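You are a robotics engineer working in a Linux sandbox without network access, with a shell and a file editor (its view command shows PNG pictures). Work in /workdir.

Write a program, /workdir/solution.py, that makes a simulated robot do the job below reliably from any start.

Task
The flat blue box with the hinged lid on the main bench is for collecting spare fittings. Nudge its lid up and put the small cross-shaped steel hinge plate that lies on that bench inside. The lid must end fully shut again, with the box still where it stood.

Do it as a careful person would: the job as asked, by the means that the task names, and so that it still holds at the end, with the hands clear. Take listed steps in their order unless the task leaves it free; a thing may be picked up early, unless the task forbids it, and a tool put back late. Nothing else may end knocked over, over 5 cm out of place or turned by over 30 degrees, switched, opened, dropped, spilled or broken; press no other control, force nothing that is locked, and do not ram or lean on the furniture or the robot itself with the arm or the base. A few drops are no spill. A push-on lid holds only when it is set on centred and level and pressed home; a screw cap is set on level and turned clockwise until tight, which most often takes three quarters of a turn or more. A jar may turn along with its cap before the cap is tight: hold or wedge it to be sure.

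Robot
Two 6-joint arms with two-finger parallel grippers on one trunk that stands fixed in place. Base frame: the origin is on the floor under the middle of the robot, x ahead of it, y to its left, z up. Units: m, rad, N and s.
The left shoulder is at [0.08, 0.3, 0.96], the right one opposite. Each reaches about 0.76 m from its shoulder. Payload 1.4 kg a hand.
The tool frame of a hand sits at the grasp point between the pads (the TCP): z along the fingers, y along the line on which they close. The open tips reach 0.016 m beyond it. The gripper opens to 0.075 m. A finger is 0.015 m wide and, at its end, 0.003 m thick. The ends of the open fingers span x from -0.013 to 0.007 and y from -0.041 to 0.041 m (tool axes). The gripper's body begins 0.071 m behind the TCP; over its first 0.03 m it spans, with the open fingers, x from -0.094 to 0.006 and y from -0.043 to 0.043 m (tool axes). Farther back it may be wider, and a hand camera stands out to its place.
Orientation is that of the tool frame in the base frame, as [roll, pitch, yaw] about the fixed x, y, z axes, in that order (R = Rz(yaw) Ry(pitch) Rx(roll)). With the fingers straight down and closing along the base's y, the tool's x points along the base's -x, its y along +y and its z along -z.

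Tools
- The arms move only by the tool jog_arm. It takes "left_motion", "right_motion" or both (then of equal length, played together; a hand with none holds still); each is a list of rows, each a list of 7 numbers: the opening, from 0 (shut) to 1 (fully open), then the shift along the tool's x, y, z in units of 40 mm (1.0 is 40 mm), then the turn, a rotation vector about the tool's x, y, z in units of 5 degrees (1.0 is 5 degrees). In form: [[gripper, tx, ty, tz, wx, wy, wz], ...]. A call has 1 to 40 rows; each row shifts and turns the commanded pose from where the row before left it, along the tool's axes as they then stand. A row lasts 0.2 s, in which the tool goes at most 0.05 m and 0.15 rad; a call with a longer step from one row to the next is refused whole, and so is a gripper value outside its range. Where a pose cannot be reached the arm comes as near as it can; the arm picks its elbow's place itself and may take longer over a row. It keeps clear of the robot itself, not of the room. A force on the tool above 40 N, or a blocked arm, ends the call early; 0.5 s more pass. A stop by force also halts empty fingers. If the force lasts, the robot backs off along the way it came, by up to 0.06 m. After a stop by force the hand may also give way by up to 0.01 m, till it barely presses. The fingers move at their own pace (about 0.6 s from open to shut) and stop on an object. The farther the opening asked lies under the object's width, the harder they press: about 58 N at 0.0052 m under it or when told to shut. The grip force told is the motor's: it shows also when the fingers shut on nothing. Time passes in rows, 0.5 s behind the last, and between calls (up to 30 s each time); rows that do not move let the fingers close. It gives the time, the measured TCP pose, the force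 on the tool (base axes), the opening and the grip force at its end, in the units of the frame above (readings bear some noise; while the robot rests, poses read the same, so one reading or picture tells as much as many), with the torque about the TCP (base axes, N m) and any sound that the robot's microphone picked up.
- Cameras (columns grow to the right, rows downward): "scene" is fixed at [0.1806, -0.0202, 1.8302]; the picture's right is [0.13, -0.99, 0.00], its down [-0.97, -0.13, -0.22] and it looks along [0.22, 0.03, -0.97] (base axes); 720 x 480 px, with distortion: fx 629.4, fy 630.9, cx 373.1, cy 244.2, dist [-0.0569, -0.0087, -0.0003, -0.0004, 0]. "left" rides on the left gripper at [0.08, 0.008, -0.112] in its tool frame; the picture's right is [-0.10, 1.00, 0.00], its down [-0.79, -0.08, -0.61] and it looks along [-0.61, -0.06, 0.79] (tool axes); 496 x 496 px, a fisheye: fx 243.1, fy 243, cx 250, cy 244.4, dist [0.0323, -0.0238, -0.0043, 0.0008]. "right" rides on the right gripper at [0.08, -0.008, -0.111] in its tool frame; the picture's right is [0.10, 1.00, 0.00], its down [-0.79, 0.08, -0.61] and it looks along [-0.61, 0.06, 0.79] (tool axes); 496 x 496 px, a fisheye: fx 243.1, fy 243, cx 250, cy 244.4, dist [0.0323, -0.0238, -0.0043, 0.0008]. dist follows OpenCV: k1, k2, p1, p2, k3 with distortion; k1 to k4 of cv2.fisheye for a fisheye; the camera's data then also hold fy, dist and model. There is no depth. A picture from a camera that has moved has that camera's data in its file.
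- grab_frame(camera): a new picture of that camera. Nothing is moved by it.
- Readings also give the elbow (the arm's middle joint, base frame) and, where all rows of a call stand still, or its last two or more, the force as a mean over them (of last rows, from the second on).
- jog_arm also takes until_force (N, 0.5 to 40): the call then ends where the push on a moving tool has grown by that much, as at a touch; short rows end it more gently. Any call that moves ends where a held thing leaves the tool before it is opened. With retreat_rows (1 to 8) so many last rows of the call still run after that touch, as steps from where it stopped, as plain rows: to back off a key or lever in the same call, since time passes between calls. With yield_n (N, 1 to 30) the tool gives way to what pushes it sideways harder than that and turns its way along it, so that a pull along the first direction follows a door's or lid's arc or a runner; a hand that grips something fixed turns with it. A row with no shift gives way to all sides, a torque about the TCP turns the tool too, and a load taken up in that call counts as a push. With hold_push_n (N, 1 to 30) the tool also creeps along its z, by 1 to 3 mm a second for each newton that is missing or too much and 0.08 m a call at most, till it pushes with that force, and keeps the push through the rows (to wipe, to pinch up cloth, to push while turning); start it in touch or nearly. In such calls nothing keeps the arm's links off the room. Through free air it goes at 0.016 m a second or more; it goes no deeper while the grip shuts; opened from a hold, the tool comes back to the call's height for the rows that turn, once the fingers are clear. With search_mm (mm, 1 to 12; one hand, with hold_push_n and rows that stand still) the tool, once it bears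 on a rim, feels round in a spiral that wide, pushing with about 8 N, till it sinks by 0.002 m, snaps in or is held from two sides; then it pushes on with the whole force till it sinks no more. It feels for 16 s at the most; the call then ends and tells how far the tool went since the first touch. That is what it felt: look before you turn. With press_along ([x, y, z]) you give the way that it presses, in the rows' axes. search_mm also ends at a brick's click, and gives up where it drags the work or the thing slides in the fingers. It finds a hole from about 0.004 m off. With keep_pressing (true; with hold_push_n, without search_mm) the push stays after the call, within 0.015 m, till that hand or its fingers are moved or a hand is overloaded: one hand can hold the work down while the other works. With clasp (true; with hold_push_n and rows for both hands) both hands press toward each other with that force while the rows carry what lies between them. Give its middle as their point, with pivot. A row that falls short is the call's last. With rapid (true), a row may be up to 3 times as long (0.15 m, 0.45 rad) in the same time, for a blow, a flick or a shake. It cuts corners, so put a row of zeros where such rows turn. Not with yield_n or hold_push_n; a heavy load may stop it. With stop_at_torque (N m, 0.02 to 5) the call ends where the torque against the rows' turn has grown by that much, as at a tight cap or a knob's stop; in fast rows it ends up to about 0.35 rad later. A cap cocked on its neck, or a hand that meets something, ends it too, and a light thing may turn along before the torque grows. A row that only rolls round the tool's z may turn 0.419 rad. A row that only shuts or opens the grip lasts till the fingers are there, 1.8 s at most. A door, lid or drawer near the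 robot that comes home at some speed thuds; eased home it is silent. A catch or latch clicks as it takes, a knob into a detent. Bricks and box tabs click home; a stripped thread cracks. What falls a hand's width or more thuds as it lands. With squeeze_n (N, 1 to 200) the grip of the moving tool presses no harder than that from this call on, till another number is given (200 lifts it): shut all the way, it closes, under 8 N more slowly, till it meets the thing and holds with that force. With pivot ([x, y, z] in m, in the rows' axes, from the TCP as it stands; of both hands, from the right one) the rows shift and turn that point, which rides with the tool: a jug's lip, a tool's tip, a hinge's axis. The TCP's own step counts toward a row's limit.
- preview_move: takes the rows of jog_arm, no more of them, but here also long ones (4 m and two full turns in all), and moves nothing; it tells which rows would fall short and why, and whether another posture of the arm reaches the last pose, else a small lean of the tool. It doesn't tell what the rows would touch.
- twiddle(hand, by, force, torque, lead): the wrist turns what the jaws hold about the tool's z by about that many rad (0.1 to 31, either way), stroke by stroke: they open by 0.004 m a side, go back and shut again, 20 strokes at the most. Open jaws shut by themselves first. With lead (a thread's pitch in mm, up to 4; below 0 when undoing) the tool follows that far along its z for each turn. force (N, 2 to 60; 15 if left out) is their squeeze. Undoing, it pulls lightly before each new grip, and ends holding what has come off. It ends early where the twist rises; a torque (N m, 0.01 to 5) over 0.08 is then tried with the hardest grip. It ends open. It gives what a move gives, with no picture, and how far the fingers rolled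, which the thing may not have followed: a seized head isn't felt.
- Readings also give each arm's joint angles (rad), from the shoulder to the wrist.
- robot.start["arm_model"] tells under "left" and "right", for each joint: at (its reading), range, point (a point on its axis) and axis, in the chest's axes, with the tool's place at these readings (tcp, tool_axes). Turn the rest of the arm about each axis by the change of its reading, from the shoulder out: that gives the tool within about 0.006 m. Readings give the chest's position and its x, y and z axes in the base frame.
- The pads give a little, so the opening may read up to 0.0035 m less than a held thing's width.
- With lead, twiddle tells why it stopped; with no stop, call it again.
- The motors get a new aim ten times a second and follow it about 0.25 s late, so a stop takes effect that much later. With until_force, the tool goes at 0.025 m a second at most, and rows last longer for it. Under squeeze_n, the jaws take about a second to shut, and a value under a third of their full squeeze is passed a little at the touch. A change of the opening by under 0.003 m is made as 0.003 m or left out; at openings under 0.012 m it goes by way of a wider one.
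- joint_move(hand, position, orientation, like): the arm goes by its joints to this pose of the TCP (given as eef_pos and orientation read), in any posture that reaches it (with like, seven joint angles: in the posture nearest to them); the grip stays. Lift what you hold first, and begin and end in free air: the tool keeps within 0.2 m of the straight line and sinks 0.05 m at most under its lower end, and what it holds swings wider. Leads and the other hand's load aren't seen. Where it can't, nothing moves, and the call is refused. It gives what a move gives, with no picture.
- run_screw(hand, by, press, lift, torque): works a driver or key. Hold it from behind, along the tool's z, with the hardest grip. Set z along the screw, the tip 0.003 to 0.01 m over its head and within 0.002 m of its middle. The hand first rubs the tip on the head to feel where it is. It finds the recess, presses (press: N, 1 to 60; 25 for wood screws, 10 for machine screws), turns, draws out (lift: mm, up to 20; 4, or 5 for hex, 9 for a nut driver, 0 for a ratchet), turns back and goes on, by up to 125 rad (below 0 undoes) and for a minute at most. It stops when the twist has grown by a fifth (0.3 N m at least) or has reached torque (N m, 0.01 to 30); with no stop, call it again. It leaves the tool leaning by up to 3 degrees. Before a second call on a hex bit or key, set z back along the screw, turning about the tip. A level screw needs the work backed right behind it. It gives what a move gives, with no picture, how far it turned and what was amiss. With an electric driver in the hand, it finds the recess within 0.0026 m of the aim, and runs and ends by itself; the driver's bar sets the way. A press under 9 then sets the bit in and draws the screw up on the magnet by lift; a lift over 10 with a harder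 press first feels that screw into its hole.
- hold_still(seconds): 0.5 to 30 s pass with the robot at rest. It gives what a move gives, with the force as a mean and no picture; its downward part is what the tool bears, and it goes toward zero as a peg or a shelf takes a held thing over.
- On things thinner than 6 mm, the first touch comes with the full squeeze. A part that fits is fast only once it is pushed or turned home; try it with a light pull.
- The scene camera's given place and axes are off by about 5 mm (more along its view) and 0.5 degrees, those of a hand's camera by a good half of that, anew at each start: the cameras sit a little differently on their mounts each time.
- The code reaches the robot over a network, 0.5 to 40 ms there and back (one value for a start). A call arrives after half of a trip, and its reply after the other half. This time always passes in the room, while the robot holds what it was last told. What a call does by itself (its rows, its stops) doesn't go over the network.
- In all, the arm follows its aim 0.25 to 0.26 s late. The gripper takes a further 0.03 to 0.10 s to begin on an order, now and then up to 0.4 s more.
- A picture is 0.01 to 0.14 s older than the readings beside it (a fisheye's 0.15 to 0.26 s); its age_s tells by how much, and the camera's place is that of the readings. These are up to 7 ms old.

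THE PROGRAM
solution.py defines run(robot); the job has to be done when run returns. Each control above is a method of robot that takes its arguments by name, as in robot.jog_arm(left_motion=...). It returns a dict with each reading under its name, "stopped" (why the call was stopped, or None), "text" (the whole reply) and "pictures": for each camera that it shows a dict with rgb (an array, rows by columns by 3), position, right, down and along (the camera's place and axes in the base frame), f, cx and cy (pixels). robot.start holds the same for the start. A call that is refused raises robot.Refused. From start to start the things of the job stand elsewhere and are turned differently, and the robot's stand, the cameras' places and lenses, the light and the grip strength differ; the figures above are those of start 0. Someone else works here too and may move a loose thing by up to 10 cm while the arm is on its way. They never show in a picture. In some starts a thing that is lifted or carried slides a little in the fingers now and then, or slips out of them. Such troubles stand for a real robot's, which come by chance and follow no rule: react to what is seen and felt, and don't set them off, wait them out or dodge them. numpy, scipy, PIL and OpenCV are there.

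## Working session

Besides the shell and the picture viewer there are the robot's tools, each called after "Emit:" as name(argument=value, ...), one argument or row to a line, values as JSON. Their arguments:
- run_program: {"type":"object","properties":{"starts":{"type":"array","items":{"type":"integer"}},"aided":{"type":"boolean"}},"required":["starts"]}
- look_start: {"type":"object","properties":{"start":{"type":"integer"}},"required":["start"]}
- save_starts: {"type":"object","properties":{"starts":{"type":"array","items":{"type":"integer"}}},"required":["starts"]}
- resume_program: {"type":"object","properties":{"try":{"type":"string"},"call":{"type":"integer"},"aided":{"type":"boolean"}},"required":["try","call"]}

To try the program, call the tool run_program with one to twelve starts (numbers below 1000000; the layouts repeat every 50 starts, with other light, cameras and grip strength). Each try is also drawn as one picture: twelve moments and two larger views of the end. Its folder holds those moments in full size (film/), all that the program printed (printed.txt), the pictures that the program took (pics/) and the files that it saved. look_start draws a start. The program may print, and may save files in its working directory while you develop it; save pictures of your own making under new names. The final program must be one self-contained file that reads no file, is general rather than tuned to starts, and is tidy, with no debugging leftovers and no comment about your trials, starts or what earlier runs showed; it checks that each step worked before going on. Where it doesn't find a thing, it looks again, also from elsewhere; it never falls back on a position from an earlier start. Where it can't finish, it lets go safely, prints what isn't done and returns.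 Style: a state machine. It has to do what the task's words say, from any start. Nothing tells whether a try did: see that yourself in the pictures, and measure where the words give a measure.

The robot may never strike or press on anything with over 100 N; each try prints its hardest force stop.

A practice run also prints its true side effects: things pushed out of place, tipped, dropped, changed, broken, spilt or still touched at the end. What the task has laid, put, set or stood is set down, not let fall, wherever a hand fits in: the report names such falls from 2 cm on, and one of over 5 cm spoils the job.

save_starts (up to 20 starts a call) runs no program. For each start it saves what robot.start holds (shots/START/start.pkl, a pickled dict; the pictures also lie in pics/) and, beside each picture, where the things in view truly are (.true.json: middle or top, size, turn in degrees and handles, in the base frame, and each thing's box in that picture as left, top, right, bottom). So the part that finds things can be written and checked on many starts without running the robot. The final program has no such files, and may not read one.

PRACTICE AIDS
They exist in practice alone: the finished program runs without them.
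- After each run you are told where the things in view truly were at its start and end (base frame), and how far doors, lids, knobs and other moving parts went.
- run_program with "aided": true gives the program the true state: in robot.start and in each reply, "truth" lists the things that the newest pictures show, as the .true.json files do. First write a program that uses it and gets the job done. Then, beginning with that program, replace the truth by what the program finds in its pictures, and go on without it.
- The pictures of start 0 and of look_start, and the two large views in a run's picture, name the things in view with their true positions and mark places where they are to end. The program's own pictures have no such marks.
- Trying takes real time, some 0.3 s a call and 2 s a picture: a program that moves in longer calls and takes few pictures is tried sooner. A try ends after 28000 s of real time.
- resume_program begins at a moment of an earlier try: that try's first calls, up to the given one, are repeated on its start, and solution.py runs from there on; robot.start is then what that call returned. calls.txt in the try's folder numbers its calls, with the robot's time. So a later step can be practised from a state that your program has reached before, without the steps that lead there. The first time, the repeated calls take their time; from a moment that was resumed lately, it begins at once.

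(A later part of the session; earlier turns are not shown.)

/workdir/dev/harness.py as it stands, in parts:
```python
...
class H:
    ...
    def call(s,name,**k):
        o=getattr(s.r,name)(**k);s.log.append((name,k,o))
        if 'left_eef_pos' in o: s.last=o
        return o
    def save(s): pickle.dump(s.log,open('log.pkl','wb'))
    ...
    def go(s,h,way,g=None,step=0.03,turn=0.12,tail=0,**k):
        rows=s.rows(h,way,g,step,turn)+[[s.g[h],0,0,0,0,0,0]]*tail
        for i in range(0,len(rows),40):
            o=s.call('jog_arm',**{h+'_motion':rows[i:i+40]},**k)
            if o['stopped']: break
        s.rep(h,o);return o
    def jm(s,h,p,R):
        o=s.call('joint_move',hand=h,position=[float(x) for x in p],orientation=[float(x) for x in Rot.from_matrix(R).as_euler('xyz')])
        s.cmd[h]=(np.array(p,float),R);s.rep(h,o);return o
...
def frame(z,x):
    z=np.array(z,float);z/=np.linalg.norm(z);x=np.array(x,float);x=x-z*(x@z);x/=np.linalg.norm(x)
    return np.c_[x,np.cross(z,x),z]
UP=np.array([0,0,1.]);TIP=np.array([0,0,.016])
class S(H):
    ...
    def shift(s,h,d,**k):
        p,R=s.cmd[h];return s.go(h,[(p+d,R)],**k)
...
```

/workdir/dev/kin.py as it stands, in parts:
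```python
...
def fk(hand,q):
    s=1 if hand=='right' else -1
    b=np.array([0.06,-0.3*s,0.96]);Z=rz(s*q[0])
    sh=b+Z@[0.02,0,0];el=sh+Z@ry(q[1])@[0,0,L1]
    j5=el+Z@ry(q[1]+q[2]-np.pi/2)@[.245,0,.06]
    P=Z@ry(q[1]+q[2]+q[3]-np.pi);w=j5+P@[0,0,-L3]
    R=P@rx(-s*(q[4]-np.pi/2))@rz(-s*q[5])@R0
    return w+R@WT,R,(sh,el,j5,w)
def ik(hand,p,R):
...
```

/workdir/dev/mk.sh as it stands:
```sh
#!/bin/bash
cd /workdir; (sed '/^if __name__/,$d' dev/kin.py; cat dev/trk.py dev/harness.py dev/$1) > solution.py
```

```bash
cd /workdir; cat dev/trk.py; cat dev/harness.py
```

```text
import numpy as np,cv2
from scipy.spatial.transform import Rotation as Rot
from scipy.ndimage import map_coordinates,gaussian_filter1d
BENCH=0.88
def unit(v): v=np.asarray(v,float);return v/(np.linalg.norm(v,axis=-1,keepdims=True)+1e-12)
def rotv(v): return Rot.from_rotvec(v).as_matrix()
class Cam:
    def __init__(s,pic):
        s.rgb=pic['rgb'];s.p=np.array(pic['position'],float)
        U,_,V=np.linalg.svd(np.c_[pic['right'],pic['down'],pic['along']]);s.R=U@V
        s.K=np.array([[pic['f'],0,pic['cx']],[0,pic.get('fy',pic['f']),pic['cy']],[0,0,1.]]);s.D=np.array(pic['dist'],float);s.fish=pic['model']=='fisheye';s.f=pic['f']
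    def rays(s,uv):
        uv=np.asarray(uv,float).reshape(-1,2)
        if s.fish:
            x=(uv-s.K[:2,2])/s.K.diagonal()[:2];rd=np.linalg.norm(x,axis=1)+1e-12;th=rd.copy();k=s.D
            for _ in range(12):
                t=th*th;th=rd/(1+t*(k[0]+t*(k[1]+t*(k[2]+t*k[3]))))
            return np.c_[x*(np.sin(th)/rd)[:,None],np.cos(th)]
        x=cv2.undistortPoints(uv[:,None],s.K,s.D)[:,0];return unit(np.c_[x,np.ones(len(x))])
    def pix(s,X):
        X=np.asarray(X,float).reshape(-1,3)
        if s.fish:
            r=np.linalg.norm(X[:,:2],axis=1)+1e-12;th=np.minimum(np.arctan2(r,X[:,2]),1.45);t=th*th;k=s.D
            x=X[:,:2]*(th*(1+t*(k[0]+t*(k[1]+t*(k[2]+t*k[3]))))/r)[:,None]
        else:
            x=X[:,:2]/X[:,2:];t=(x*x).sum(1);x=x*(1+t*(s.D[0]+t*(s.D[1]+t*s.D[4])))[:,None]
        return x*s.K.diagonal()[:2]+s.K[:2,2]
def sample(img,P): return map_coordinates(img,[P[...,1],P[...,0]],order=1,mode='nearest')
def rim(X):
    m=unit(X.mean(0));a=unit(np.cross(m,[.3,.9,.1]));b=np.cross(m,a)
    g=np.c_[X@a,X@b]/np.maximum(X@m,1e-3)[:,None]
    return X[cv2.convexHull((g*1000).astype(np.float32),returnPoints=False)[:,0]],m
def cone(X,rays):
    V,m=rim(X);N=unit(np.cross(V,np.roll(V,-1,0)));N*=-np.sign(N@m)[:,None]
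    return (rays@N.T).max(1)
def rimpix(cam,X):
    V,_=rim(X);return cam.pix(np.linspace(V,np.roll(V,-1,0),6,endpoint=False,axis=1))
def corners(*spans): return np.array(np.meshgrid(*spans)).reshape(3,-1).T
def gripper_solids(width):
    h=width/2;out=[corners([-.094,.006],[-.043,.043],[-.085,-.064]),corners([-.075,-.014],[-.03,.03],[-.2,-.085])]
    for s in(1,-1):
        out.append(np.vstack([corners([-.008,.006],[s*h,s*(h+.003)],[.016]),corners([-.065,.006],[s*h,s*(h+.024)],[-.045,-.066])]))
    return out
def gripper_mask(cam,Rm,pm,width):
    m=np.zeros(cam.rgb.shape[:2],np.uint8)
    for S in gripper_solids(width): cv2.fillPoly(m,[rimpix(cam,(S-pm)@Rm).round().astype(np.int32)],1)
    return cv2.dilate(m,cv2.getStructuringElement(cv2.MORPH_ELLIPSE,(13,13)))
def blueness(rgb):
    f=cv2.GaussianBlur(rgb.astype(np.float32),(0,0),0.7)
    return (f[...,2]-f[...,0])/(f[...,2]+f[...,0]+20)
def outline(cam,near,hidden):
    f=cam.rgb.astype(np.float32);c=blueness(cam.rgb);lum=f.mean(2);lit=lum>22
    neutral=np.median(c[420:470,215:285]) if cam.fish else np.percentile(c[lit&(near==0)],75)+.02
    weak=cv2.morphologyEx(((c>neutral+.07)&lit).astype(np.uint8),cv2.MORPH_OPEN,np.ones((3,3)))
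    n,lab,st,_=cv2.connectedComponentsWithStats(weak)
    votes=np.bincount(lab[(c>neutral+.18)&(near>0)],minlength=n);votes[0]=0
    d=cv2.GaussianBlur(f[...,2]-f[...,0],(0,0),0.6);out=[np.zeros((0,2))];blue=np.zeros_like(weak)
    for i in np.nonzero(votes>max(60,.04*votes.max()))[0]:
        blue|=(lab==i)
        ct=max(cv2.findContours((lab==i).astype(np.uint8),cv2.RETR_EXTERNAL,cv2.CHAIN_APPROX_NONE)[0],key=len)[:,0].astype(float)
        sm=gaussian_filter1d(ct,2.5,axis=0,mode='wrap');tg=unit(np.roll(sm,-1,0)-np.roll(sm,1,0));nr=np.c_[-tg[:,1],tg[:,0]]
        s=np.arange(-4,4.01,.25);P=sm[:,None]+nr[:,None]*s[None,:,None];pr=sample(d,P)
        g=np.clip(pr[:,:-1]-pr[:,1:],0,None)**2;pts=sm+nr*((g*(s[:-1]+.125)).sum(1)/(g.sum(1)+1e-9))[:,None]
        robot=(sample(lum,P[:,-1])<100)&(sample(c,P[:,-1])>neutral-.07)
        ok=(pr[:,0]-pr[:,-1]>15)&(sample(lum,P[:,-1])>25)&(pts.min(1)>4)&(pts[:,0]<f.shape[1]-5)&(pts[:,1]<f.shape[0]-5)&(sample(hidden,pts)==0)
        if cam.fish: ok&=~robot&(np.linalg.norm(pts-cam.K[:2,2],axis=1)<250)
        out.append(pts[ok])
    return np.vstack(out)[::2],blue
PAR=np.array([0.0237, 0.008, 0.0068, 0.0059, 0.0005, 0.0673, 0.0022, 0.0731, 0.0028, 0.0101, 0.0381, 0.0231, 0.0345, 0.0722, 0.05, 0.039, 0.0785, 0.0028, 0.0431, -0.0004, -0.0005, 0.0006])
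def ring(par,w,d,n=9):
    ph=np.radians(np.linspace(0,90,n));rr=max(par[0]-d*par[11],0.003)
    q=np.c_[.105+par[19]-d-rr+rr*np.cos(ph),.069+par[20]-d-rr+rr*np.sin(ph),np.full(n,w)]
    return np.vstack([q,q[::-1]*[-1,1,1],q*[-1,-1,1],q[::-1]*[1,-1,1]])
def bar(u0,u1,v,w,r):
    t=np.linspace(0,2*np.pi,10,endpoint=False)
    return np.vstack([np.c_[np.full(10,u),v+r*np.cos(t),w+r*np.sin(t)] for u in(u0,u1)])
HINGE=np.array([0,-.071,.044])
class Shape:
    def __init__(s,par):
        s.base=[np.vstack([ring(par,*r) for r in[(0,par[1]),(.003,par[2]),(.008,par[3]),(par[18]-.0005,par[21])]]),bar(par[15],par[16],-.071,.044,par[17]),bar(-par[16],-par[15],-.071,.044,par[17])]
        s.lid=[np.vstack([ring(par,*r) for r in[(par[18]+.0005,par[4]),(par[5],par[6]),(par[7]-.004,par[8]),(par[7]-.0015,par[9]),(par[7],par[10])]]),bar(-par[12],par[12],par[13],par[14],.003)]
        r=ring(par,par[18],0.0005,5);s.seam=np.vstack([np.linspace(a,b,int(np.linalg.norm(a-b)/.008)+1,endpoint=False) for a,b in zip(r,np.roll(r,-1,0))])
        s.tan=unit(np.roll(s.seam,-1,0)-np.roll(s.seam,1,0));s.nrm=np.cross(s.tan,[0,0,1])
        s.free=~((s.seam[:,1]>.06)&(abs(s.seam[:,0])<.04))&~((s.seam[:,1]<-.06)&(abs(abs(s.seam[:,0])-.06)<.025))
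    def parts(s,ang):
        R=rotv([ang,0,0]);return s.base+[(P-HINGE)@R.T+HINGE for P in s.lid]
SHAPE=Shape(PAR)
def jac(f,x,h=1e-4):
    f0=f(x);return f0,np.array([(f(x+h*e)-f0)/h for e in np.eye(len(x))]).T
class View:
    """x = shift (3), turn (3) of the camera about `about`, lid angle"""
    def __init__(s,cam,about,c,Rb,hidden=None,ang=0.):
        s.cam,s.about,s.c,s.Rb=cam,about,c,Rb;s.hidden=np.zeros(cam.rgb.shape[:2],np.uint8) if hidden is None else hidden
        near=np.zeros_like(s.hidden);R,t=s.pose(np.zeros(7))
        for P in SHAPE.parts(ang): cv2.fillPoly(near,[rimpix(cam,P@R.T+t).round().astype(np.int32)],1)
        s.pts,s.blue=outline(cam,cv2.dilate(near,np.ones((21,21))),s.hidden);s.rays=cam.rays(s.pts) if len(s.pts) else np.zeros((0,3))
        s.si=np.zeros(0,int);s.sr=np.zeros((0,3))
    def pose(s,x):
        D=rotv(x[3:6]);Rc=D@s.cam.R;pc=s.about+x[:3]+D@(s.cam.p-s.about)
        return Rc.T@s.Rb,Rc.T@(s.c-pc)
    def res(s,x,sh=None):
        sh=sh or SHAPE;R,t=s.pose(x)
        a=np.min([cone(P@R.T+t,s.rays) for P in sh.parts(x[6])],0)
        b=(unit(np.cross(sh.seam[s.si]@R.T+t,sh.tan[s.si]@R.T))*s.sr).sum(1)
        return np.r_[a,b]*s.cam.f
    def find_seam(s,x,reach):
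        R,t=s.pose(x);X=SHAPE.seam@R.T+t;P=s.cam.pix(X);n=s.cam.pix(X+R[:,2]*.001)-P;px=np.linalg.norm(n,axis=1);n=unit(n)
        tg=np.c_[-n[:,1],n[:,0]];k=np.arange(-reach,reach+.01,.25);lum=s.cam.rgb.astype(np.float32).mean(2)
        tg=unit(s.cam.pix(X+SHAPE.tan@R.T*.001)-P)
        def prof(o): return np.mean([sample(lum,P[:,None]+n[:,None]*(k+o)[None,:,None]+tg[:,None]*q) for q in(-2,-1,0,1,2)],0)
        m=prof(0);v=(np.minimum(prof(-2.5),prof(2.5))-m)/(m+20);j=v.argmax(1);Q=P+n*k[j][:,None]
        ok=SHAPE.free&((unit(-X)*(SHAPE.nrm@R.T)).sum(1)>.3)&(v.max(1)>.08)&(sample(s.hidden,Q)==0)&(sample(s.blue,Q+4*n)>0)&(sample(s.blue,Q-4*n)>0)&(j>0)&(j<len(k)-1)
        s.si=np.nonzero(ok)[0];s.sp=Q[ok];s.sr=s.cam.rays(Q[ok]) if ok.any() else np.zeros((0,3))
    def solve(s,x,x0,sg,scales):
        for sc in scales:
            r,J=jac(s.res,x);w=1/(1+(r/sc)**2)**2/max(sc,1.5)**2
            A=J.T@(w[:,None]*J)+np.diag(1/sg**2);x=x-np.linalg.solve(A,J.T@(w*r)+(x-x0)/sg**2)
        s.cov=np.linalg.inv(A);return x
    def fit(s,x0,sg,seam=True):
        x=s.solve(x0.copy(),x0,sg,[30,20,14,10,7,5,4,3,2.5,2])
        if seam and s.cam.fish:
            s.find_seam(x,6);x=s.solve(x,x0,sg,[4,3,2]);s.find_seam(x,3)
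        x=s.solve(x,x0,sg,[2,1.5,1.5]);r=s.res(x);s.good=np.mean(abs(r)<1.5) if len(r) else 0
        return x
def draw(v,x,Z=2,sh=None):
    im=cv2.resize(v.cam.rgb[...,::-1].copy(),None,fx=Z,fy=Z,interpolation=cv2.INTER_CUBIC);R,t=v.pose(x)
    for P in (sh or SHAPE).parts(x[6]):
        cv2.polylines(im,[((rimpix(v.cam,P@R.T+t)+.5)*Z*16-8).astype(np.int32)],True,(0,0,255),1,cv2.LINE_AA,4)
    for p in v.pts: cv2.circle(im,tuple(((p+.5)*Z).astype(int)),1,(0,255,0),-1)
    if len(v.si):
        for p in v.sp: cv2.circle(im,tuple(((p+.5)*Z).astype(int)),2,(0,255,255),-1)
    cv2.drawContours(im,[c*Z for c in cv2.findContours(v.hidden,cv2.RETR_LIST,cv2.CHAIN_APPROX_NONE)[0]],-1,(255,0,255),1)
    return im
def boxpose(things):
    B=[x for x in things if x['name']=='lunch box' and 'centre' in x][0];L=[x for x in things if x['name']=='lunch box lid'][0]
    ax=np.array(L['axis']);yaw=np.arctan2(ax[1],ax[0]);d=np.array(L['handles'][0])-L['pivot']
    if abs(L['now'])<20: yaw=np.arctan2(d[1],d[0])-np.pi/2
    return np.r_[B['centre'][:2],BENCH],rotv([0,0,yaw])
def handview(pic,r,hand,c,Rb,ang=0.,mount=np.zeros(3)):
    cam=Cam(pic);p=np.array(r[hand+'_eef_pos']);R=Rot.from_euler('xyz',r[hand+'_orientation']).as_matrix()
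    cam.p=cam.p+R@mount
    return View(cam,p,c,Rb,gripper_mask(cam,R.T@cam.R,R.T@(cam.p-p),r[hand+'_gripper_width']),ang)
SG_HAND=np.array([.012]*3+[.07]*3+[1e-4]);SG_SCENE=np.array([.006,.006,.008]+[.01]*3+[1e-4])
TIP_SEEN=np.array([0.0035,0.0015,0.0178])
def find_tip(cam,Rm,pm,width,side):
    X=TIP_SEEN*[1,side,1]+[0,side*width/2,0]
    P=cam.pix((np.array([X,X+[-.001,side*.003,-.012]])-pm)@Rm);a=unit(P[0]-P[1]);b=np.array([-a[1],a[0]])
    i,j=np.meshgrid(np.arange(-26,14,.25),np.arange(-20,20,.25),indexing='ij')
    lum=sample(cv2.GaussianBlur(cam.rgb.astype(np.float32)[...,0],(0,0),.6),P[0]+i[...,None]*a+j[...,None]*b)
    dark=np.percentile(lum[:40,50:110],30);ground=np.percentile(lum[80:],30)
    if ground<1.35*dark+10: return None
    n,lab=cv2.connectedComponents((lum<(dark+ground)/2).astype(np.uint8))
    k=np.bincount(lab[:20,50:110].ravel(),minlength=n+1)[1:].argmax()+1;m=lab==k;wid=m.sum(1)*.25
    rows=np.nonzero(wid>=2.)[0]
    if not len(rows) or rows[-1]>len(wid)-6 or rows[-1]<40: return None
    e=rows[-1]
    if wid[e-16:e].max()>14: return None
    return P[0]+i[e,0]*a+j[e-12:e+1][m[e-12:e+1]].mean()*b
def mount_shift(pic,r,hand,full=False):
    cam=Cam(pic);p=np.array(r[hand+'_eef_pos']);R=Rot.from_euler('xyz',r[hand+'_orientation']).as_matrix();Rm,pm=R.T@cam.R,R.T@(cam.p-p);w=r[hand+'_gripper_width']
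    T=[find_tip(cam,Rm,pm,w,s) for s in(1,-1)]
    if any(t is None for t in T): return None
    X=np.array([TIP_SEEN*[1,s,1]+[0,s*w/2,0] for s in(1,-1)])
    f=lambda d:np.r_[(cam.pix((X-pm-d)@Rm)-T).ravel()/.6,d/.003]
    d=np.zeros(3)
    for _ in range(3): r0,J=jac(f,d);d=d-np.linalg.lstsq(J,r0,rcond=None)[0]
    return (d,f(d)[:4]*.6,T) if full else d
import pickle, time
np.set_printoptions(precision=4,suppress=True,linewidth=200)
class H:
    def __init__(s,robot):
        s.r=robot;s.last=robot.start;s.log=[('start',{},robot.start)]
        s.cmd={h:s.pose(h) for h in('left','right')};s.g={h:min(1,robot.start[h+'_gripper_width']/0.075) for h in('left','right')}
    def pose(s,h): return np.array(s.last[h+'_eef_pos']),Rot.from_euler('xyz',s.last[h+'_orientation']).as_matrix()
    def call(s,name,**k):
        o=getattr(s.r,name)(**k);s.log.append((name,k,o))
        if 'left_eef_pos' in o: s.last=o
        return o
    def save(s): pickle.dump(s.log,open('log.pkl','wb'))
    def rows(s,h,way,g=None,step=0.03,turn=0.12):
        p,R=s.cmd[h];out=[]
        if g is not None: s.g[h]=g
        for p1,R1 in way:
            p1=np.array(p1,float)
            rv=Rot.from_matrix(R.T@R1).as_rotvec()
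            n=int(max(1,np.ceil(np.linalg.norm(p1-p)/step),np.ceil(np.linalg.norm(rv)/turn)))
            dp=(p1-p)/n
            for i in range(n):
                out.append([s.g[h],*(R.T@dp/0.04),*(rv/n/np.radians(5))]);R=R@Rot.from_rotvec(rv/n).as_matrix()
            p=p1
        s.cmd[h]=(p,R)
        return [[float(x) for x in r] for r in out]
    def go(s,h,way,g=None,step=0.03,turn=0.12,tail=0,**k):
        rows=s.rows(h,way,g,step,turn)+[[s.g[h],0,0,0,0,0,0]]*tail
        for i in range(0,len(rows),40):
            o=s.call('jog_arm',**{h+'_motion':rows[i:i+40]},**k)
            if o['stopped']: break
        s.rep(h,o);return o
    def jm(s,h,p,R):
        o=s.call('joint_move',hand=h,position=[float(x) for x in p],orientation=[float(x) for x in Rot.from_matrix(R).as_euler('xyz')])
        s.cmd[h]=(np.array(p,float),R);s.rep(h,o);return o
    def rep(s,h,o):
        p,R=s.pose(h);pc,Rc=s.cmd[h]
        print(len(s.log)-1,h,'t',o['time_s'],'p',p,'err mm',((p-pc)*1e3).round(1),'deg',np.degrees(Rot.from_matrix(R@Rc.T).as_rotvec()).round(1),'F',o[h+'_ft_force'],'w',o[h+'_gripper_width'],'stop',o['stopped'],list(o.get('pictures',{})),s.lid(o))
    def lid(s,o):
        t=o.get('truth')
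        if not t: return ''
        if isinstance(t,dict): t=t.get('things',t)
        try: return [(x.get('now'),) if x['name']=='lunch box lid' else (x['centre'],x['yaw'],x['tilt']) for x in t if x['name'].startswith('lunch') and 'centre' in x]
        except Exception as e: return str(t)[:300]
    def thing(s,name,o=None):
        t=(o or s.r.start)['truth']
        return [x for x in t if x['name']==name and 'centre' in x][0]
def frame(z,x):
    z=np.array(z,float);z/=np.linalg.norm(z);x=np.array(x,float);x=x-z*(x@z);x/=np.linalg.norm(x)
    return np.c_[x,np.cross(z,x),z]
UP=np.array([0,0,1.]);TIP=np.array([0,0,.016])
class S(H):
    def __init__(s,robot):
        H.__init__(s,robot);s.err={h:np.zeros(6) for h in('left','right')};s.c,s.Rb=boxpose(robot.start['truth']);s.k=0;s.quiet=True
        s.mount={h:mount_shift(robot.start['pictures'][h],robot.start,h) if robot.start['time_s']==0 else None for h in('left','right')}
    def rep(s,h,o):
        if not s.quiet or o['stopped']: H.rep(s,h,o)
    def W(s,u,v,w): return s.c+s.Rb@[u,v,w]
    def look(s,h,ang=0.,free=False):
        o=s.call('grab_frame',camera=h);v=handview(o['pictures'][h],s.last,h,s.c,s.Rb,ang,s.mount[h])
        sg=SG_HAND.copy();sg[6]=.3 if free else 1e-4
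        x=v.fit(np.r_[s.err[h],ang],sg);s.err[h]=x[:6];s.k+=1;cv2.imwrite(f'fit{s.k:02d}_{h}.png',draw(v,x))
        print('look',h,(x[:3]*1e3).round(1),np.degrees(x[3:]).round(1),round(v.good,2),'tip',s.tipbox(h))
    def true(s,h):
        p,R=s.pose(h);return p+s.err[h][:3],rotv(s.err[h][3:])@R
    def tipbox(s,h):
        p,R=s.true(h);return (s.Rb.T@(p+R@TIP-s.c)*1e3).round(1)
    def read_for(s,h,tip,R): return tip-R@TIP-s.err[h][:3],rotv(-s.err[h][3:])@R
    def servo(s,h,tip,R,tol=.0015,n=6,**k):
        p,Rr=s.read_for(h,tip,R);s.go(h,[(p,Rr)],**k)
        for i in range(n):
            pm,Rm=s.pose(h);pc,Rc=s.cmd[h]
            if np.linalg.norm(p-pm)<tol: break
            s.go(h,[(pc+(p-pm),Rr@Rm.T@Rc)])
    def shift(s,h,d,**k):
        p,R=s.cmd[h];return s.go(h,[(p+d,R)],**k)
    def state(s,tag=''):
        o=s.last;t=[x for x in o['truth'] if x['name'].startswith('lunch') and 'centre' in x]
        a=[x['now'] for x in t if 'now' in x];b=[((s.Rb.T@(x['centre']-s.c)*1e3).round(0).tolist(),x['yaw'],x['tilt']) for x in t if 'yaw' in x]
        snd=[l for l in o['text'].split('\n') if 'sound' in l or 'heard' in l or 'click' in l]
        print(tag,len(s.log)-1,'lid',a,b,*[f"{h[0]} {s.tipbox(h)} lag{(s.Rb.T@(s.cmd[h][0]-s.pose(h)[0])*1e3).round(0)} w{o[h+'_gripper_width']} g{o[h+'_grasp_force']} F{(s.Rb.T@o[h+'_ft_force']).round(0)}" for h in('left','right')],snd or '')
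def aim(nrm,psi,tau,cam):
    """fingers toward a wall with outward normal nrm, swung by psi, tilted down by tau, closing upright, camera on side cam"""
    z=rotv([0,0,np.radians(psi)])@(-nrm)*np.cos(np.radians(tau))-UP*np.sin(np.radians(tau))
    return frame(z,cam*np.cross(UP,z))
```

```bash
cd /workdir; cat shots/0/pics/000_scene.true.json | head -c 3500; echo; cat start0/pics/000_scene.json; cat dev/e8.py; cat dev/e7.py; cat dev/e6.py
```

```text
{"time_s": 0.0, "things": [{"name": "hinge plate", "centre": [0.419, 0.068, 0.884], "size": [0.05, 0.036, 0.009], "yaw": -69.0, "tilt": 0, "foot_top_z": [0.88, 0.889], "box": [331, 215, 364, 239]}, {"name": "lunch box", "centre": [0.491, -0.146, 0.901], "size": [0.21, 0.138, 0.043], "yaw": 99.0, "tilt": 0, "foot_top_z": [0.88, 0.923], "box": [423, 168, 559, 242]}, {"name": "lunch box lid", "centre": [0.494, -0.146, 0.947], "handles": [[0.562, -0.135, 0.93]], "moves": "turns", "axis": [0.15, -0.99, 0.0], "pivot": [0.421, -0.157, 0.924], "now": -0.0, "shut_open": [0.0, 105.0], "box": [423, 142, 570, 238]}, {"name": "round knob", "centre": [0.585, -0.408, 0.892], "size": [0.03, 0.03, 0.025], "yaw": 90.0, "tilt": 0, "foot_top_z": [0.88, 0.905], "box": [650, 155, 670, 174]}, {"name": "freshly glued block", "centre": [0.46, 0.59, 0.905], "size": [0.1, 0.046, 0.05], "yaw": -88.0, "tilt": 0, "foot_top_z": [0.88, 0.93], "box": [-5, 135, 66, 179]}, {"name": "freshly glued block", "centre": [0.52, 0.59, 0.905], "size": [0.1, 0.046, 0.05], "yaw": -90.0, "tilt": 0, "foot_top_z": [0.88, 0.93], "box": [-4, 99, 76, 145]}, {"name": "dark pine sample", "centre": [0.625, 0.54, 0.89], "size": [0.16, 0.06, 0.02], "yaw": -87.0, "tilt": 0, "foot_top_z": [0.88, 0.9], "box": [33, 49, 136, 93]}]}
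{"position": [0.1806, -0.0202, 1.8302], "right": [0.1304, -0.9915, 0.0], "down": [-0.9665, -0.1272, -0.2232], "along": [0.2213, 0.0291, -0.9748], "f": 629.4, "cx": 373.1, "cy": 244.2, "fy": 630.9, "dist": [-0.0569, -0.0087, -0.0003, -0.0004, 0], "model": "radial", "age_s": 0.045}def run(robot):
    h=S(robot);a='left'
    try:
        for b in('left','right'): h.shift(b,UP*.11)
        def rebox(): h.c=np.r_[h.thing('lunch box',h.last)['centre'][:2],BENCH];h.Rb=boxpose(h.last['truth'])[1]
        nrm=-h.Rb[:,0];R=aim(nrm,10,20,-1)
        p,Rr=h.read_for(a,h.W(-.135,.02,.13),R);h.jm(a,p,Rr);h.go(a,[(p-UP*.05,Rr)],g=0);h.look(a)
        h.servo(a,h.W(-.125,.02,.06),R);h.look(a)
        for w in(.062,.052,.040,.033,.025,.017):
            h.servo(a,h.W(-.113,.02,w),R);c0=h.c.copy()
            for i in range(12):
                h.shift(a,-nrm*.003)
                if np.linalg.norm(np.array(h.thing('lunch box',h.last)['centre'][:2])-c0[:2])>0.0019: break
            rebox();h.look(a);h.shift(a,nrm*.015)
        h.servo(a,h.W(-.113,.02,.028),R);c0=h.c.copy()
        for i in range(12):
            h.shift(a,-nrm*.003)
            if np.linalg.norm(np.array(h.thing('lunch box',h.last)['centre'][:2])-c0[:2])>0.0009: break
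        rebox();h.look(a)
        for i in range(9):
            h.shift(a,UP*.005);print(h.tipbox(a),h.lid(h.last))
    finally: h.save()
def run(robot):
    h=S(robot);n=h.Rb[:,1]
    h.err={'left':np.r_[np.array([1.9,-.7,-12.8])/1e3,np.radians([2,.1,1.4])],'right':np.r_[np.array([-6.4,2.8,.6])/1e3,np.radians([.1,-.4,-.9])]}
    h.g={'left':0,'right':0}
    try:
        RA=aim(n,35,17,-1);RB=aim(-n,-35,25,1)
        h.servo('right',h.W(0,-.076,.035),RB);h.servo('left',h.W(0,.082,.036),RA);h.look('left');h.state('near')
        for i in range(8):
            r=h.rows('right',[(h.cmd['right'][0]+n*.003,h.cmd['right'][1])]);l=h.rows('left',[(h.cmd['left'][0]-n*.003,h.cmd['left'][1])])
            h.call('jog_arm',left_motion=l,right_motion=r);h.state('push')
        h.look('left')
        for g in(.17,.25,.33,.42,.5,.6):
            h.go('left',[h.cmd['left']],g=g);h.state('open')
            if g in(.25,.6): h.look('left',free=True)
    finally: h.save()
def run(robot):
    h=S(robot);n=h.Rb[:,1]
    try:
        for a in('left','right'): h.shift(a,UP*.11)
        RA=aim(n,35,17,-1);RB=aim(-n,-35,25,1)
        A=h.W(0,.10,.037);B=h.W(0,-.095,.033)
        for a,t,R in(('left',A,RA),('right',B,RB)):
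            p,Rr=h.read_for(a,t+UP*.10,R);h.jm(a,p,Rr);h.go(a,[(p-UP*.05,Rr)],g=0);h.look(a);h.servo(a,t,R);h.look(a);h.servo(a,t,R)
        h.state()
    finally: h.save()
```

View /workdir/start0/pics/000_scene.png

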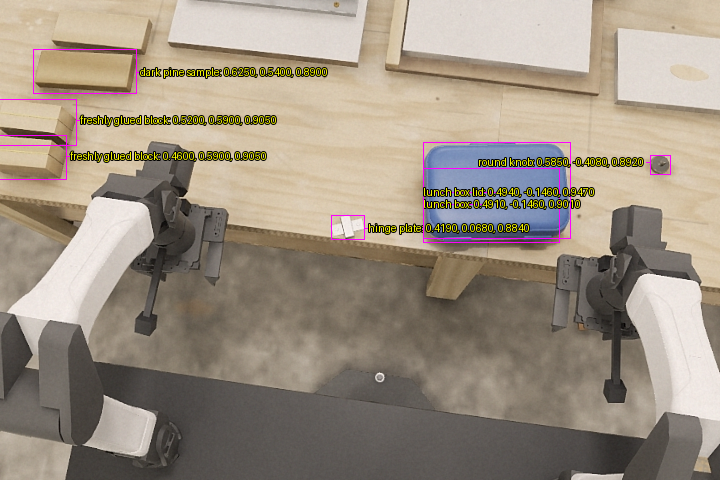

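```bash
cd /workdir; cat shots/48/pics/000_scene.true.json | head -c 900; cat > dev/e9.py <<'EOF'
def run(robot):
    h=S(robot);a='right'
    try:
        h.shift(a,UP*.11)
        for tilt in(20,55):
            R=frame([np.sin(np.radians(tilt)),0,-np.cos(np.radians(tilt))],[1,0,.5])
            p=np.array([.52,-.45,.91]);h.jm(a,p+UP*.05,R);h.go(a,[(p,R)],g=0)
            for d in([0,0,-.03],[0,0,-.05],[0,0,-.07],[0,0.02,-.07],[0,0.04,-.07],[0,-.02,-.07],[0,-.04,-.07],[.02,0,-.07],[-.02,0,-.07],[-.04,0,-.07],[0,0,-.09],[0,0,0.03]):
                o=h.go(a,[(p+d,R)],step=.02);o=h.call('hold_still',seconds=.5)
                CM.append((h.cmd[a],o))
        pickle.dump(CM,open('cm.pkl','wb'))
    finally: h.save()
CM=[]
EOF
dev/mk.sh e9.py
```

```text
{"time_s": 0.0, "things": [{"name": "hinge plate", "centre": [0.545, 0.022, 0.884], "size": [0.05, 0.036, 0.009], "yaw": -97.0, "tilt": 0, "foot_top_z": [0.88, 0.889], "box": [393, 169, 425, 193]}, {"name": "lunch box", "top": [0.465, -0.11, 0.884], "size": [0.182, 0.11], "yaw": -178.0}, {"name": "lunch box", "centre": [0.465, -0.11, 0.901], "size": [0.21, 0.138, 0.043], "yaw": -178.0, "tilt": 0, "foot_top_z": [0.88, 0.923], "box": [413, 217, 537, 329]}, {"name": "lunch box lid", "centre": [0.465, -0.108, 0.947], "handles": [[0.463, -0.039, 0.93]], "moves": "turns", "axis": [1.0, 0.04, 0.0], "pivot": [0.468, -0.181, 0.925], "now": -0.0, "shut_open": [0.0, 105.0], "box": [413, 172, 537, 329]}, {"name": "round knob", "centre": [0.585, -0.375, 0.892], "size": [0.03, 0.03, 0.025], "yaw": 90.0, "tilt": 0, "foot_top_z": [0.88, 0.905], "box": [646, 238, 666, 258]}, {"name": "freshly glued block
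```

View /workdir/shots/48/pics/000_scene.png

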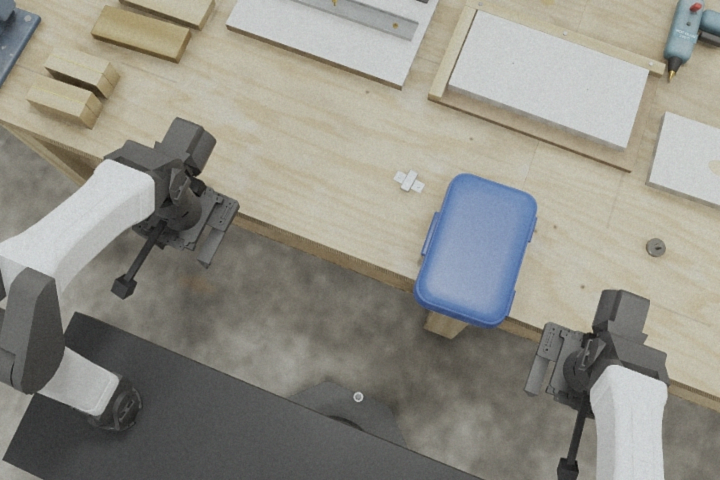

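Emit:
run_program(
  starts=[48],
  aided=true,
)

```text
start 48: the program crashed; ended at 1 s after 2 calls; force stops 0; side effects: none; picture: runs/012_start48/film.png
truly, at the start (base frame, m): hinge plate middle [0.545, 0.022, 0.884], turned -97.0 degrees; lunch box top [0.465, -0.11, 0.884], turned -178.0 degrees; lunch box middle [0.465, -0.11, 0.901], turned -178.0 degrees; lunch box lid middle [0.465, -0.108, 0.947], turned to -0.0 degrees (shut 0.0, open 105.0); round knob middle [0.585, -0.375, 0.892], turned 90.0 degrees; freshly glued block middle [0.46, 0.59, 0.905], turned -88.0 degrees; freshly glued block middle [0.52, 0.59, 0.905], turned -90.0 degrees; dark pine sample middle [0.625, 0.54, 0.89], turned -87.0 degrees
truly, at the end (base frame, m): hinge plate middle [0.545, 0.022, 0.884], turned -97.0 degrees; lunch box top [0.465, -0.11, 0.884], turned -178.0 degrees; lunch box lid middle [0.465, -0.108, 0.947], turned to -0.0 degrees (shut 0.0, open 105.0); lunch box middle [0.465, -0.11, 0.901], turned -178.0 degrees; round knob middle [0.585, -0.375, 0.892], turned 90.0 degrees; freshly glued block middle [0.46, 0.59, 0.905], turned -88.0 degrees; freshly glued block middle [0.52, 0.59, 0.905], turned -90.0 degrees; dark pine sample middle [0.625, 0.54, 0.89], turned -87.0 degrees
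truly, parts that move: lunch box lid turns from 0 (shut) to 105 (open) degrees: -0 at the start, -0 to -0 on the way, -0 at the end
Traceback (most recent call last):
  File "solution.py", line 286, in run
    p=np.array([.52,-.45,.91]);h.jm(a,p+UP*.05,R);h.go(a,[(p,R)],g=0)
                               ~~~~^^^^^^^^^^^^^^
  File "solution.py", line 228, in jm
    o=s.call('joint_move',hand=h,position=[float(x) for x in p],orientation=[float(x) for x in Rot.from_matrix(R).as_euler('xyz')])
  File "solution.py", line 204, in call
    o=getattr(s.r,name)(**k);s.log.append((name,k,o))
Refused: it found no way there; nothing moved
```

```bash
cd /workdir; sed -i 's/\[1,0,.5\])/[-1,0,-.5])/; s/for tilt in(20,55)/for tilt in(15,35)/' dev/e9.py; dev/mk.sh e9.py; cd dev; python -c "
from kin import *
from harness import frame
" 2>&1 | tail -1; python - <<'EOF'
import sys;sys.path.insert(0,'/workdir/dev')
from kin import *
def frame(z,x):
    z=np.array(z,float);z/=np.linalg.norm(z);x=np.array(x,float);x=x-z*(x@z);x/=np.linalg.norm(x)
    return np.c_[x,np.cross(z,x),z]
for tilt in(15,35):
    R=frame([np.sin(np.radians(tilt)),0,-np.cos(np.radians(tilt))],[-1,0,-.5])
    for z in(.96,.91,.82): print(ik('right',np.array([.52,-.45,z]),R), (np.array([.52,-.45,z])+R@[.09,0,-.11]))
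EOF
```

```text
NameError: name 'np' is not defined
(array([-0.31556163,  0.88894443,  0.61034681,  1.39288681,  1.4903851 ,
       -0.30547611]), np.float64(0.14311319446299064)) [ 0.40459658 -0.45        1.04295813]
(array([-0.31556163,  0.82097061,  0.93520892,  1.13599852,  1.4903851 ,
       -0.30547611]), np.float64(0.4000014837769821)) [ 0.40459658 -0.45        0.99295813]
(array([-0.31556163,  0.86982429,  1.20809049,  0.81426327,  1.4903851 ,
       -0.30547611]), np.float64(0.7217367337633998)) [ 0.40459658 -0.45        0.90295813]
(array([-0.35823151,  0.45235618,  1.41455111,  0.69427353,  1.36830892,
       -0.29757241]), np.float64(0.8417264689895698)) [ 0.38318291 -0.45        0.99848485]
(array([-0.35823151,  0.48200264,  1.57149628,  0.50768191,  1.36830892,
       -0.29757241]), np.float64(1.0283180862746226)) [ 0.38318291 -0.45        0.94848485]
(array([-0.35823151,  0.6154839 ,  1.74719551,  0.19850142,  1.36830892,
       -0.29757241]), np.float64(1.30680449479653)) [ 0.38318291 -0.45        0.85848485]
```

Emit:
run_program(
  starts=[48],
  aided=true,
)

```text
start 48: the program ran to its end; ended at 55 s after 53 calls; force stops 0; side effects: none; picture: runs/013_start48/film.png
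truly, at the start (base frame, m): hinge plate middle [0.545, 0.022, 0.884], turned -97.0 degrees; lunch box top [0.465, -0.11, 0.884], turned -178.0 degrees; lunch box middle [0.465, -0.11, 0.901], turned -178.0 degrees; lunch box lid middle [0.465, -0.108, 0.947], turned to -0.0 degrees (shut 0.0, open 105.0); round knob middle [0.585, -0.375, 0.892], turned 90.0 degrees; freshly glued block middle [0.46, 0.59, 0.905], turned -88.0 degrees; freshly glued block middle [0.52, 0.59, 0.905], turned -90.0 degrees; dark pine sample middle [0.625, 0.54, 0.89], turned -87.0 degrees
truly, at the end (base frame, m): hinge plate middle [0.545, 0.022, 0.884], turned -97.0 degrees; lunch box top [0.465, -0.11, 0.884], turned -178.0 degrees; round knob middle [0.585, -0.375, 0.892], turned 90.0 degrees; filled trim board middle [0.75, -0.45, 0.889], turned -88.0 degrees; mitred return piece middle [0.72, -0.65, 0.889], turned -90.0 degrees; freshly glued block middle [0.46, 0.59, 0.905], turned -88.0 degrees; mitred return piece middle [0.72, -0.725, 0.889], turned -85.0 degrees; lunch box middle [0.465, -0.11, 0.901], turned -178.0 degrees; lunch box lid middle [0.465, -0.108, 0.947], turned to -0.0 degrees (shut 0.0, open 105.0); freshly glued block middle [0.52, 0.59, 0.905], turned -90.0 degrees; freshly filled sample board middle [0.5, -0.83, 0.889], turned -93.0 degrees; dark pine sample middle [0.625, 0.54, 0.89], turned -87.0 degrees; marked drawer front middle [0.79, -0.13, 0.901], turned -90.0 degrees
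truly, parts that move: lunch box lid turns from 0 (shut) to 105 (open) degrees: -0 at the start, -0 to -0 on the way, -0 at the end
```

```bash
cd /workdir; cat > dev/stiff2.py <<'EOF'
import sys,pickle;sys.path.insert(0,'/workdir/dev')
from kin import *
np.set_printoptions(precision=3,suppress=True,linewidth=200)
CM=pickle.load(open('runs/013_start48/cm.pkl','rb'));h='right'
def J(h,q):
    p,R,_=fk(h,q);o=[]
    for e in np.eye(6):
        p1,R1,_=fk(h,q+1e-6*e);o.append(np.r_[p1-p,Rot.from_matrix(R1@R.T).as_rotvec()]/1e-6)
    return np.array(o).T
D=[];T=[]
for (p,R),o in CM:
    qc,_=ik(h,p,R);q=np.delete(o[h+'_joint angles'],2)
    t=-J(h,q).T@np.r_[o[h+'_ft_force'],o[h+'_wrist_torque']]
    print(((p-o[h+'_eef_pos'])*1e3).round(0),np.array(o[h+'_eef_pos']),o[h+'_ft_force'],qc-q,t);D.append(qc-q);T.append(t)
D=np.array(D);T=np.array(T)
for i in range(6):
    a=np.polyfit(D[:,i],T[:,i],1);print(i,a,np.std(T[:,i]-np.polyval(a,D[:,i])))
EOF
python dev/stiff2.py
```

```text
[  1.  -0. -16.] [ 0.519 -0.45   0.896] [7.5, -2.3, 8.0] [ 0.     0.024  0.018 -0.027 -0.002 -0.001] [-0.08   4.085  4.019  1.958  0.036  0.099]
[  0.  -1. -35.] [ 0.52  -0.449  0.895] [1.9, -0.7, 12.1] [-0.002  0.068  0.017 -0.044 -0.002 -0.001] [-0.022  5.631  3.807  0.732  0.032  0.079]
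[  1.  -1. -53.] [ 0.519 -0.449  0.893] [-0.1, -0.3, 18.2] [-0.002  0.098  0.039 -0.084 -0.002 -0.001] [ 0.083  8.256  4.98   0.399 -0.007  0.072]
[  0.  17. -53.] [ 0.52  -0.447  0.893] [-2.9, -2.4, 19.0] [ 0.017  0.095  0.04  -0.067 -0.045  0.016] [ 1.428  8.507  4.766  0.04  -0.609  0.243]
[  0.  35. -53.] [ 0.52  -0.445  0.893] [-2.2, -4.7, 17.8] [ 0.034  0.089  0.046 -0.054 -0.099  0.035] [ 2.399  8.002  4.767  0.327 -1.165  0.398]
[  2. -16. -54.] [ 0.518 -0.454  0.894] [-7.2, 6.0, 16.1] [-0.015  0.098  0.035 -0.104  0.036 -0.025] [-1.581  6.759  2.118 -1.844  0.628 -0.349]
[  2. -34. -54.] [ 0.518 -0.456  0.894] [-8.6, 8.2, 15.9] [-0.029  0.1    0.03  -0.123  0.088 -0.043] [-2.324  6.637  1.596 -2.372  1.028 -0.51 ]
[ 19.  -1. -53.] [ 0.521 -0.449  0.893] [-10.5, 1.6, 16.9] [ 0.009  0.108  0.02  -0.135 -0.006 -0.   ] [ 0.743  7.17   2.004 -2.266 -0.224  0.011]
[-17.   1. -54.] [ 0.517 -0.451  0.894] [-0.3, 1.9, 16.5] [-0.01   0.09   0.048 -0.021 -0.005 -0.016] [-0.744  7.523  4.62   0.521  0.255 -0.134]
[-36.   2. -53.] [ 0.516 -0.452  0.893] [0.8, 1.6, 15.2] [-0.011  0.084  0.048  0.05   0.02  -0.019] [-0.77   6.981  4.746  0.97   0.312 -0.118]
[  1.   0. -72.] [ 0.519 -0.45   0.892] [-10.6, 2.1, 21.7] [ 0.005  0.14   0.037 -0.108  0.013 -0.   ] [ 0.507  9.364  3.435 -1.773 -0.085  0.021]
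[ 0. -0. -2.] [ 0.52  -0.45   0.942] [-4.1, 0.6, -1.8] [ 0.002  0.021 -0.031  0.022  0.006 -0.001] [ 0.349 -0.857 -1.24  -0.982 -0.025 -0.057]
[ -1.   2. -14.] [ 0.521 -0.452  0.894] [1.3, -0.5, 7.6] [ 0.003  0.017  0.03  -0.041  0.005  0.007] [0.034 3.522 2.885 0.95  0.059 0.04 ]
[ -1.   1. -33.] [ 0.521 -0.451  0.893] [-4.2, 0.0, 13.7] [ 0.003  0.06   0.037 -0.066  0.007  0.   ] [ 0.593  5.979  3.375  0.411 -0.011  0.065]
[ -1.   0. -52.] [ 0.521 -0.45   0.892] [-10.4, 2.2, 21.4] [ 0.005  0.098  0.049 -0.106  0.012 -0.005] [ 0.491  9.055  3.987 -0.223  0.236 -0.034]
[ -2.  18. -52.] [ 0.522 -0.448  0.892] [-11.1, -0.6, 20.2] [ 0.028  0.096  0.048 -0.08  -0.012  0.009] [ 1.836  8.554  3.764 -0.102 -0.306  0.109]
[ -2.  35. -51.] [ 0.522 -0.446  0.891] [-11.4, -3.0, 19.6] [ 0.039  0.092  0.047 -0.06  -0.081  0.027] [ 2.944  8.268  3.674 -0.002 -0.976  0.328]
[ -1. -15. -52.] [ 0.521 -0.455  0.892] [-14.8, 7.4, 19.1] [-0.007  0.11   0.026 -0.098  0.059 -0.035] [-1.064  7.781  1.554 -1.649  1.002 -0.411]
[ -1. -33. -52.] [ 0.521 -0.457  0.892] [-13.6, 8.8, 17.1] [-0.019  0.114  0.017 -0.114  0.112 -0.055] [-1.841  6.86   0.948 -1.902  1.403 -0.539]
[ 16.   1. -52.] [ 0.524 -0.451  0.892] [-17.7, 2.5, 21.6] [ 0.022  0.127  0.014 -0.139  0.026 -0.013] [ 1.449  8.974  2.162 -1.726  0.074 -0.066]
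[-21.   2. -51.] [ 0.521 -0.452  0.891] [-6.2, 1.7, 17.2] [-0.003  0.08   0.046 -0.011  0.024 -0.024] [ 0.184  7.379  3.932  0.554  0.334 -0.129]
[-39.   3. -51.] [ 0.519 -0.453  0.891] [0.8, 1.3, 10.8] [-0.012  0.058  0.046  0.08   0.033 -0.021] [-0.618  4.943  3.9    1.423  0.428 -0.153]
[ -2.   1. -66.] [ 0.522 -0.451  0.886] [-21.0, 4.1, 25.1] [ 0.014  0.14   0.033 -0.106  0.038 -0.019] [ 1.143 10.275  2.301 -1.623  0.372 -0.074]
[ 2. -2.  9.] [ 0.518 -0.448  0.931] [-1.1, -0.1, -3.4] [-0.    -0.011 -0.011  0.005  0.003 -0.012] [ 0.219 -1.517 -1.344 -0.458 -0.074 -0.023]
0 [75.759 -0.002] 0.24861874455642874
1 [67.85  0.95] 1.2201190614456336
2 [73.923  0.699] 0.9165489438449078
3 [15.458  0.563] 0.867317933852656
4 [12.493 -0.008] 0.13735977877098943
5 [10.937  0.043] 0.05737627806991497
```

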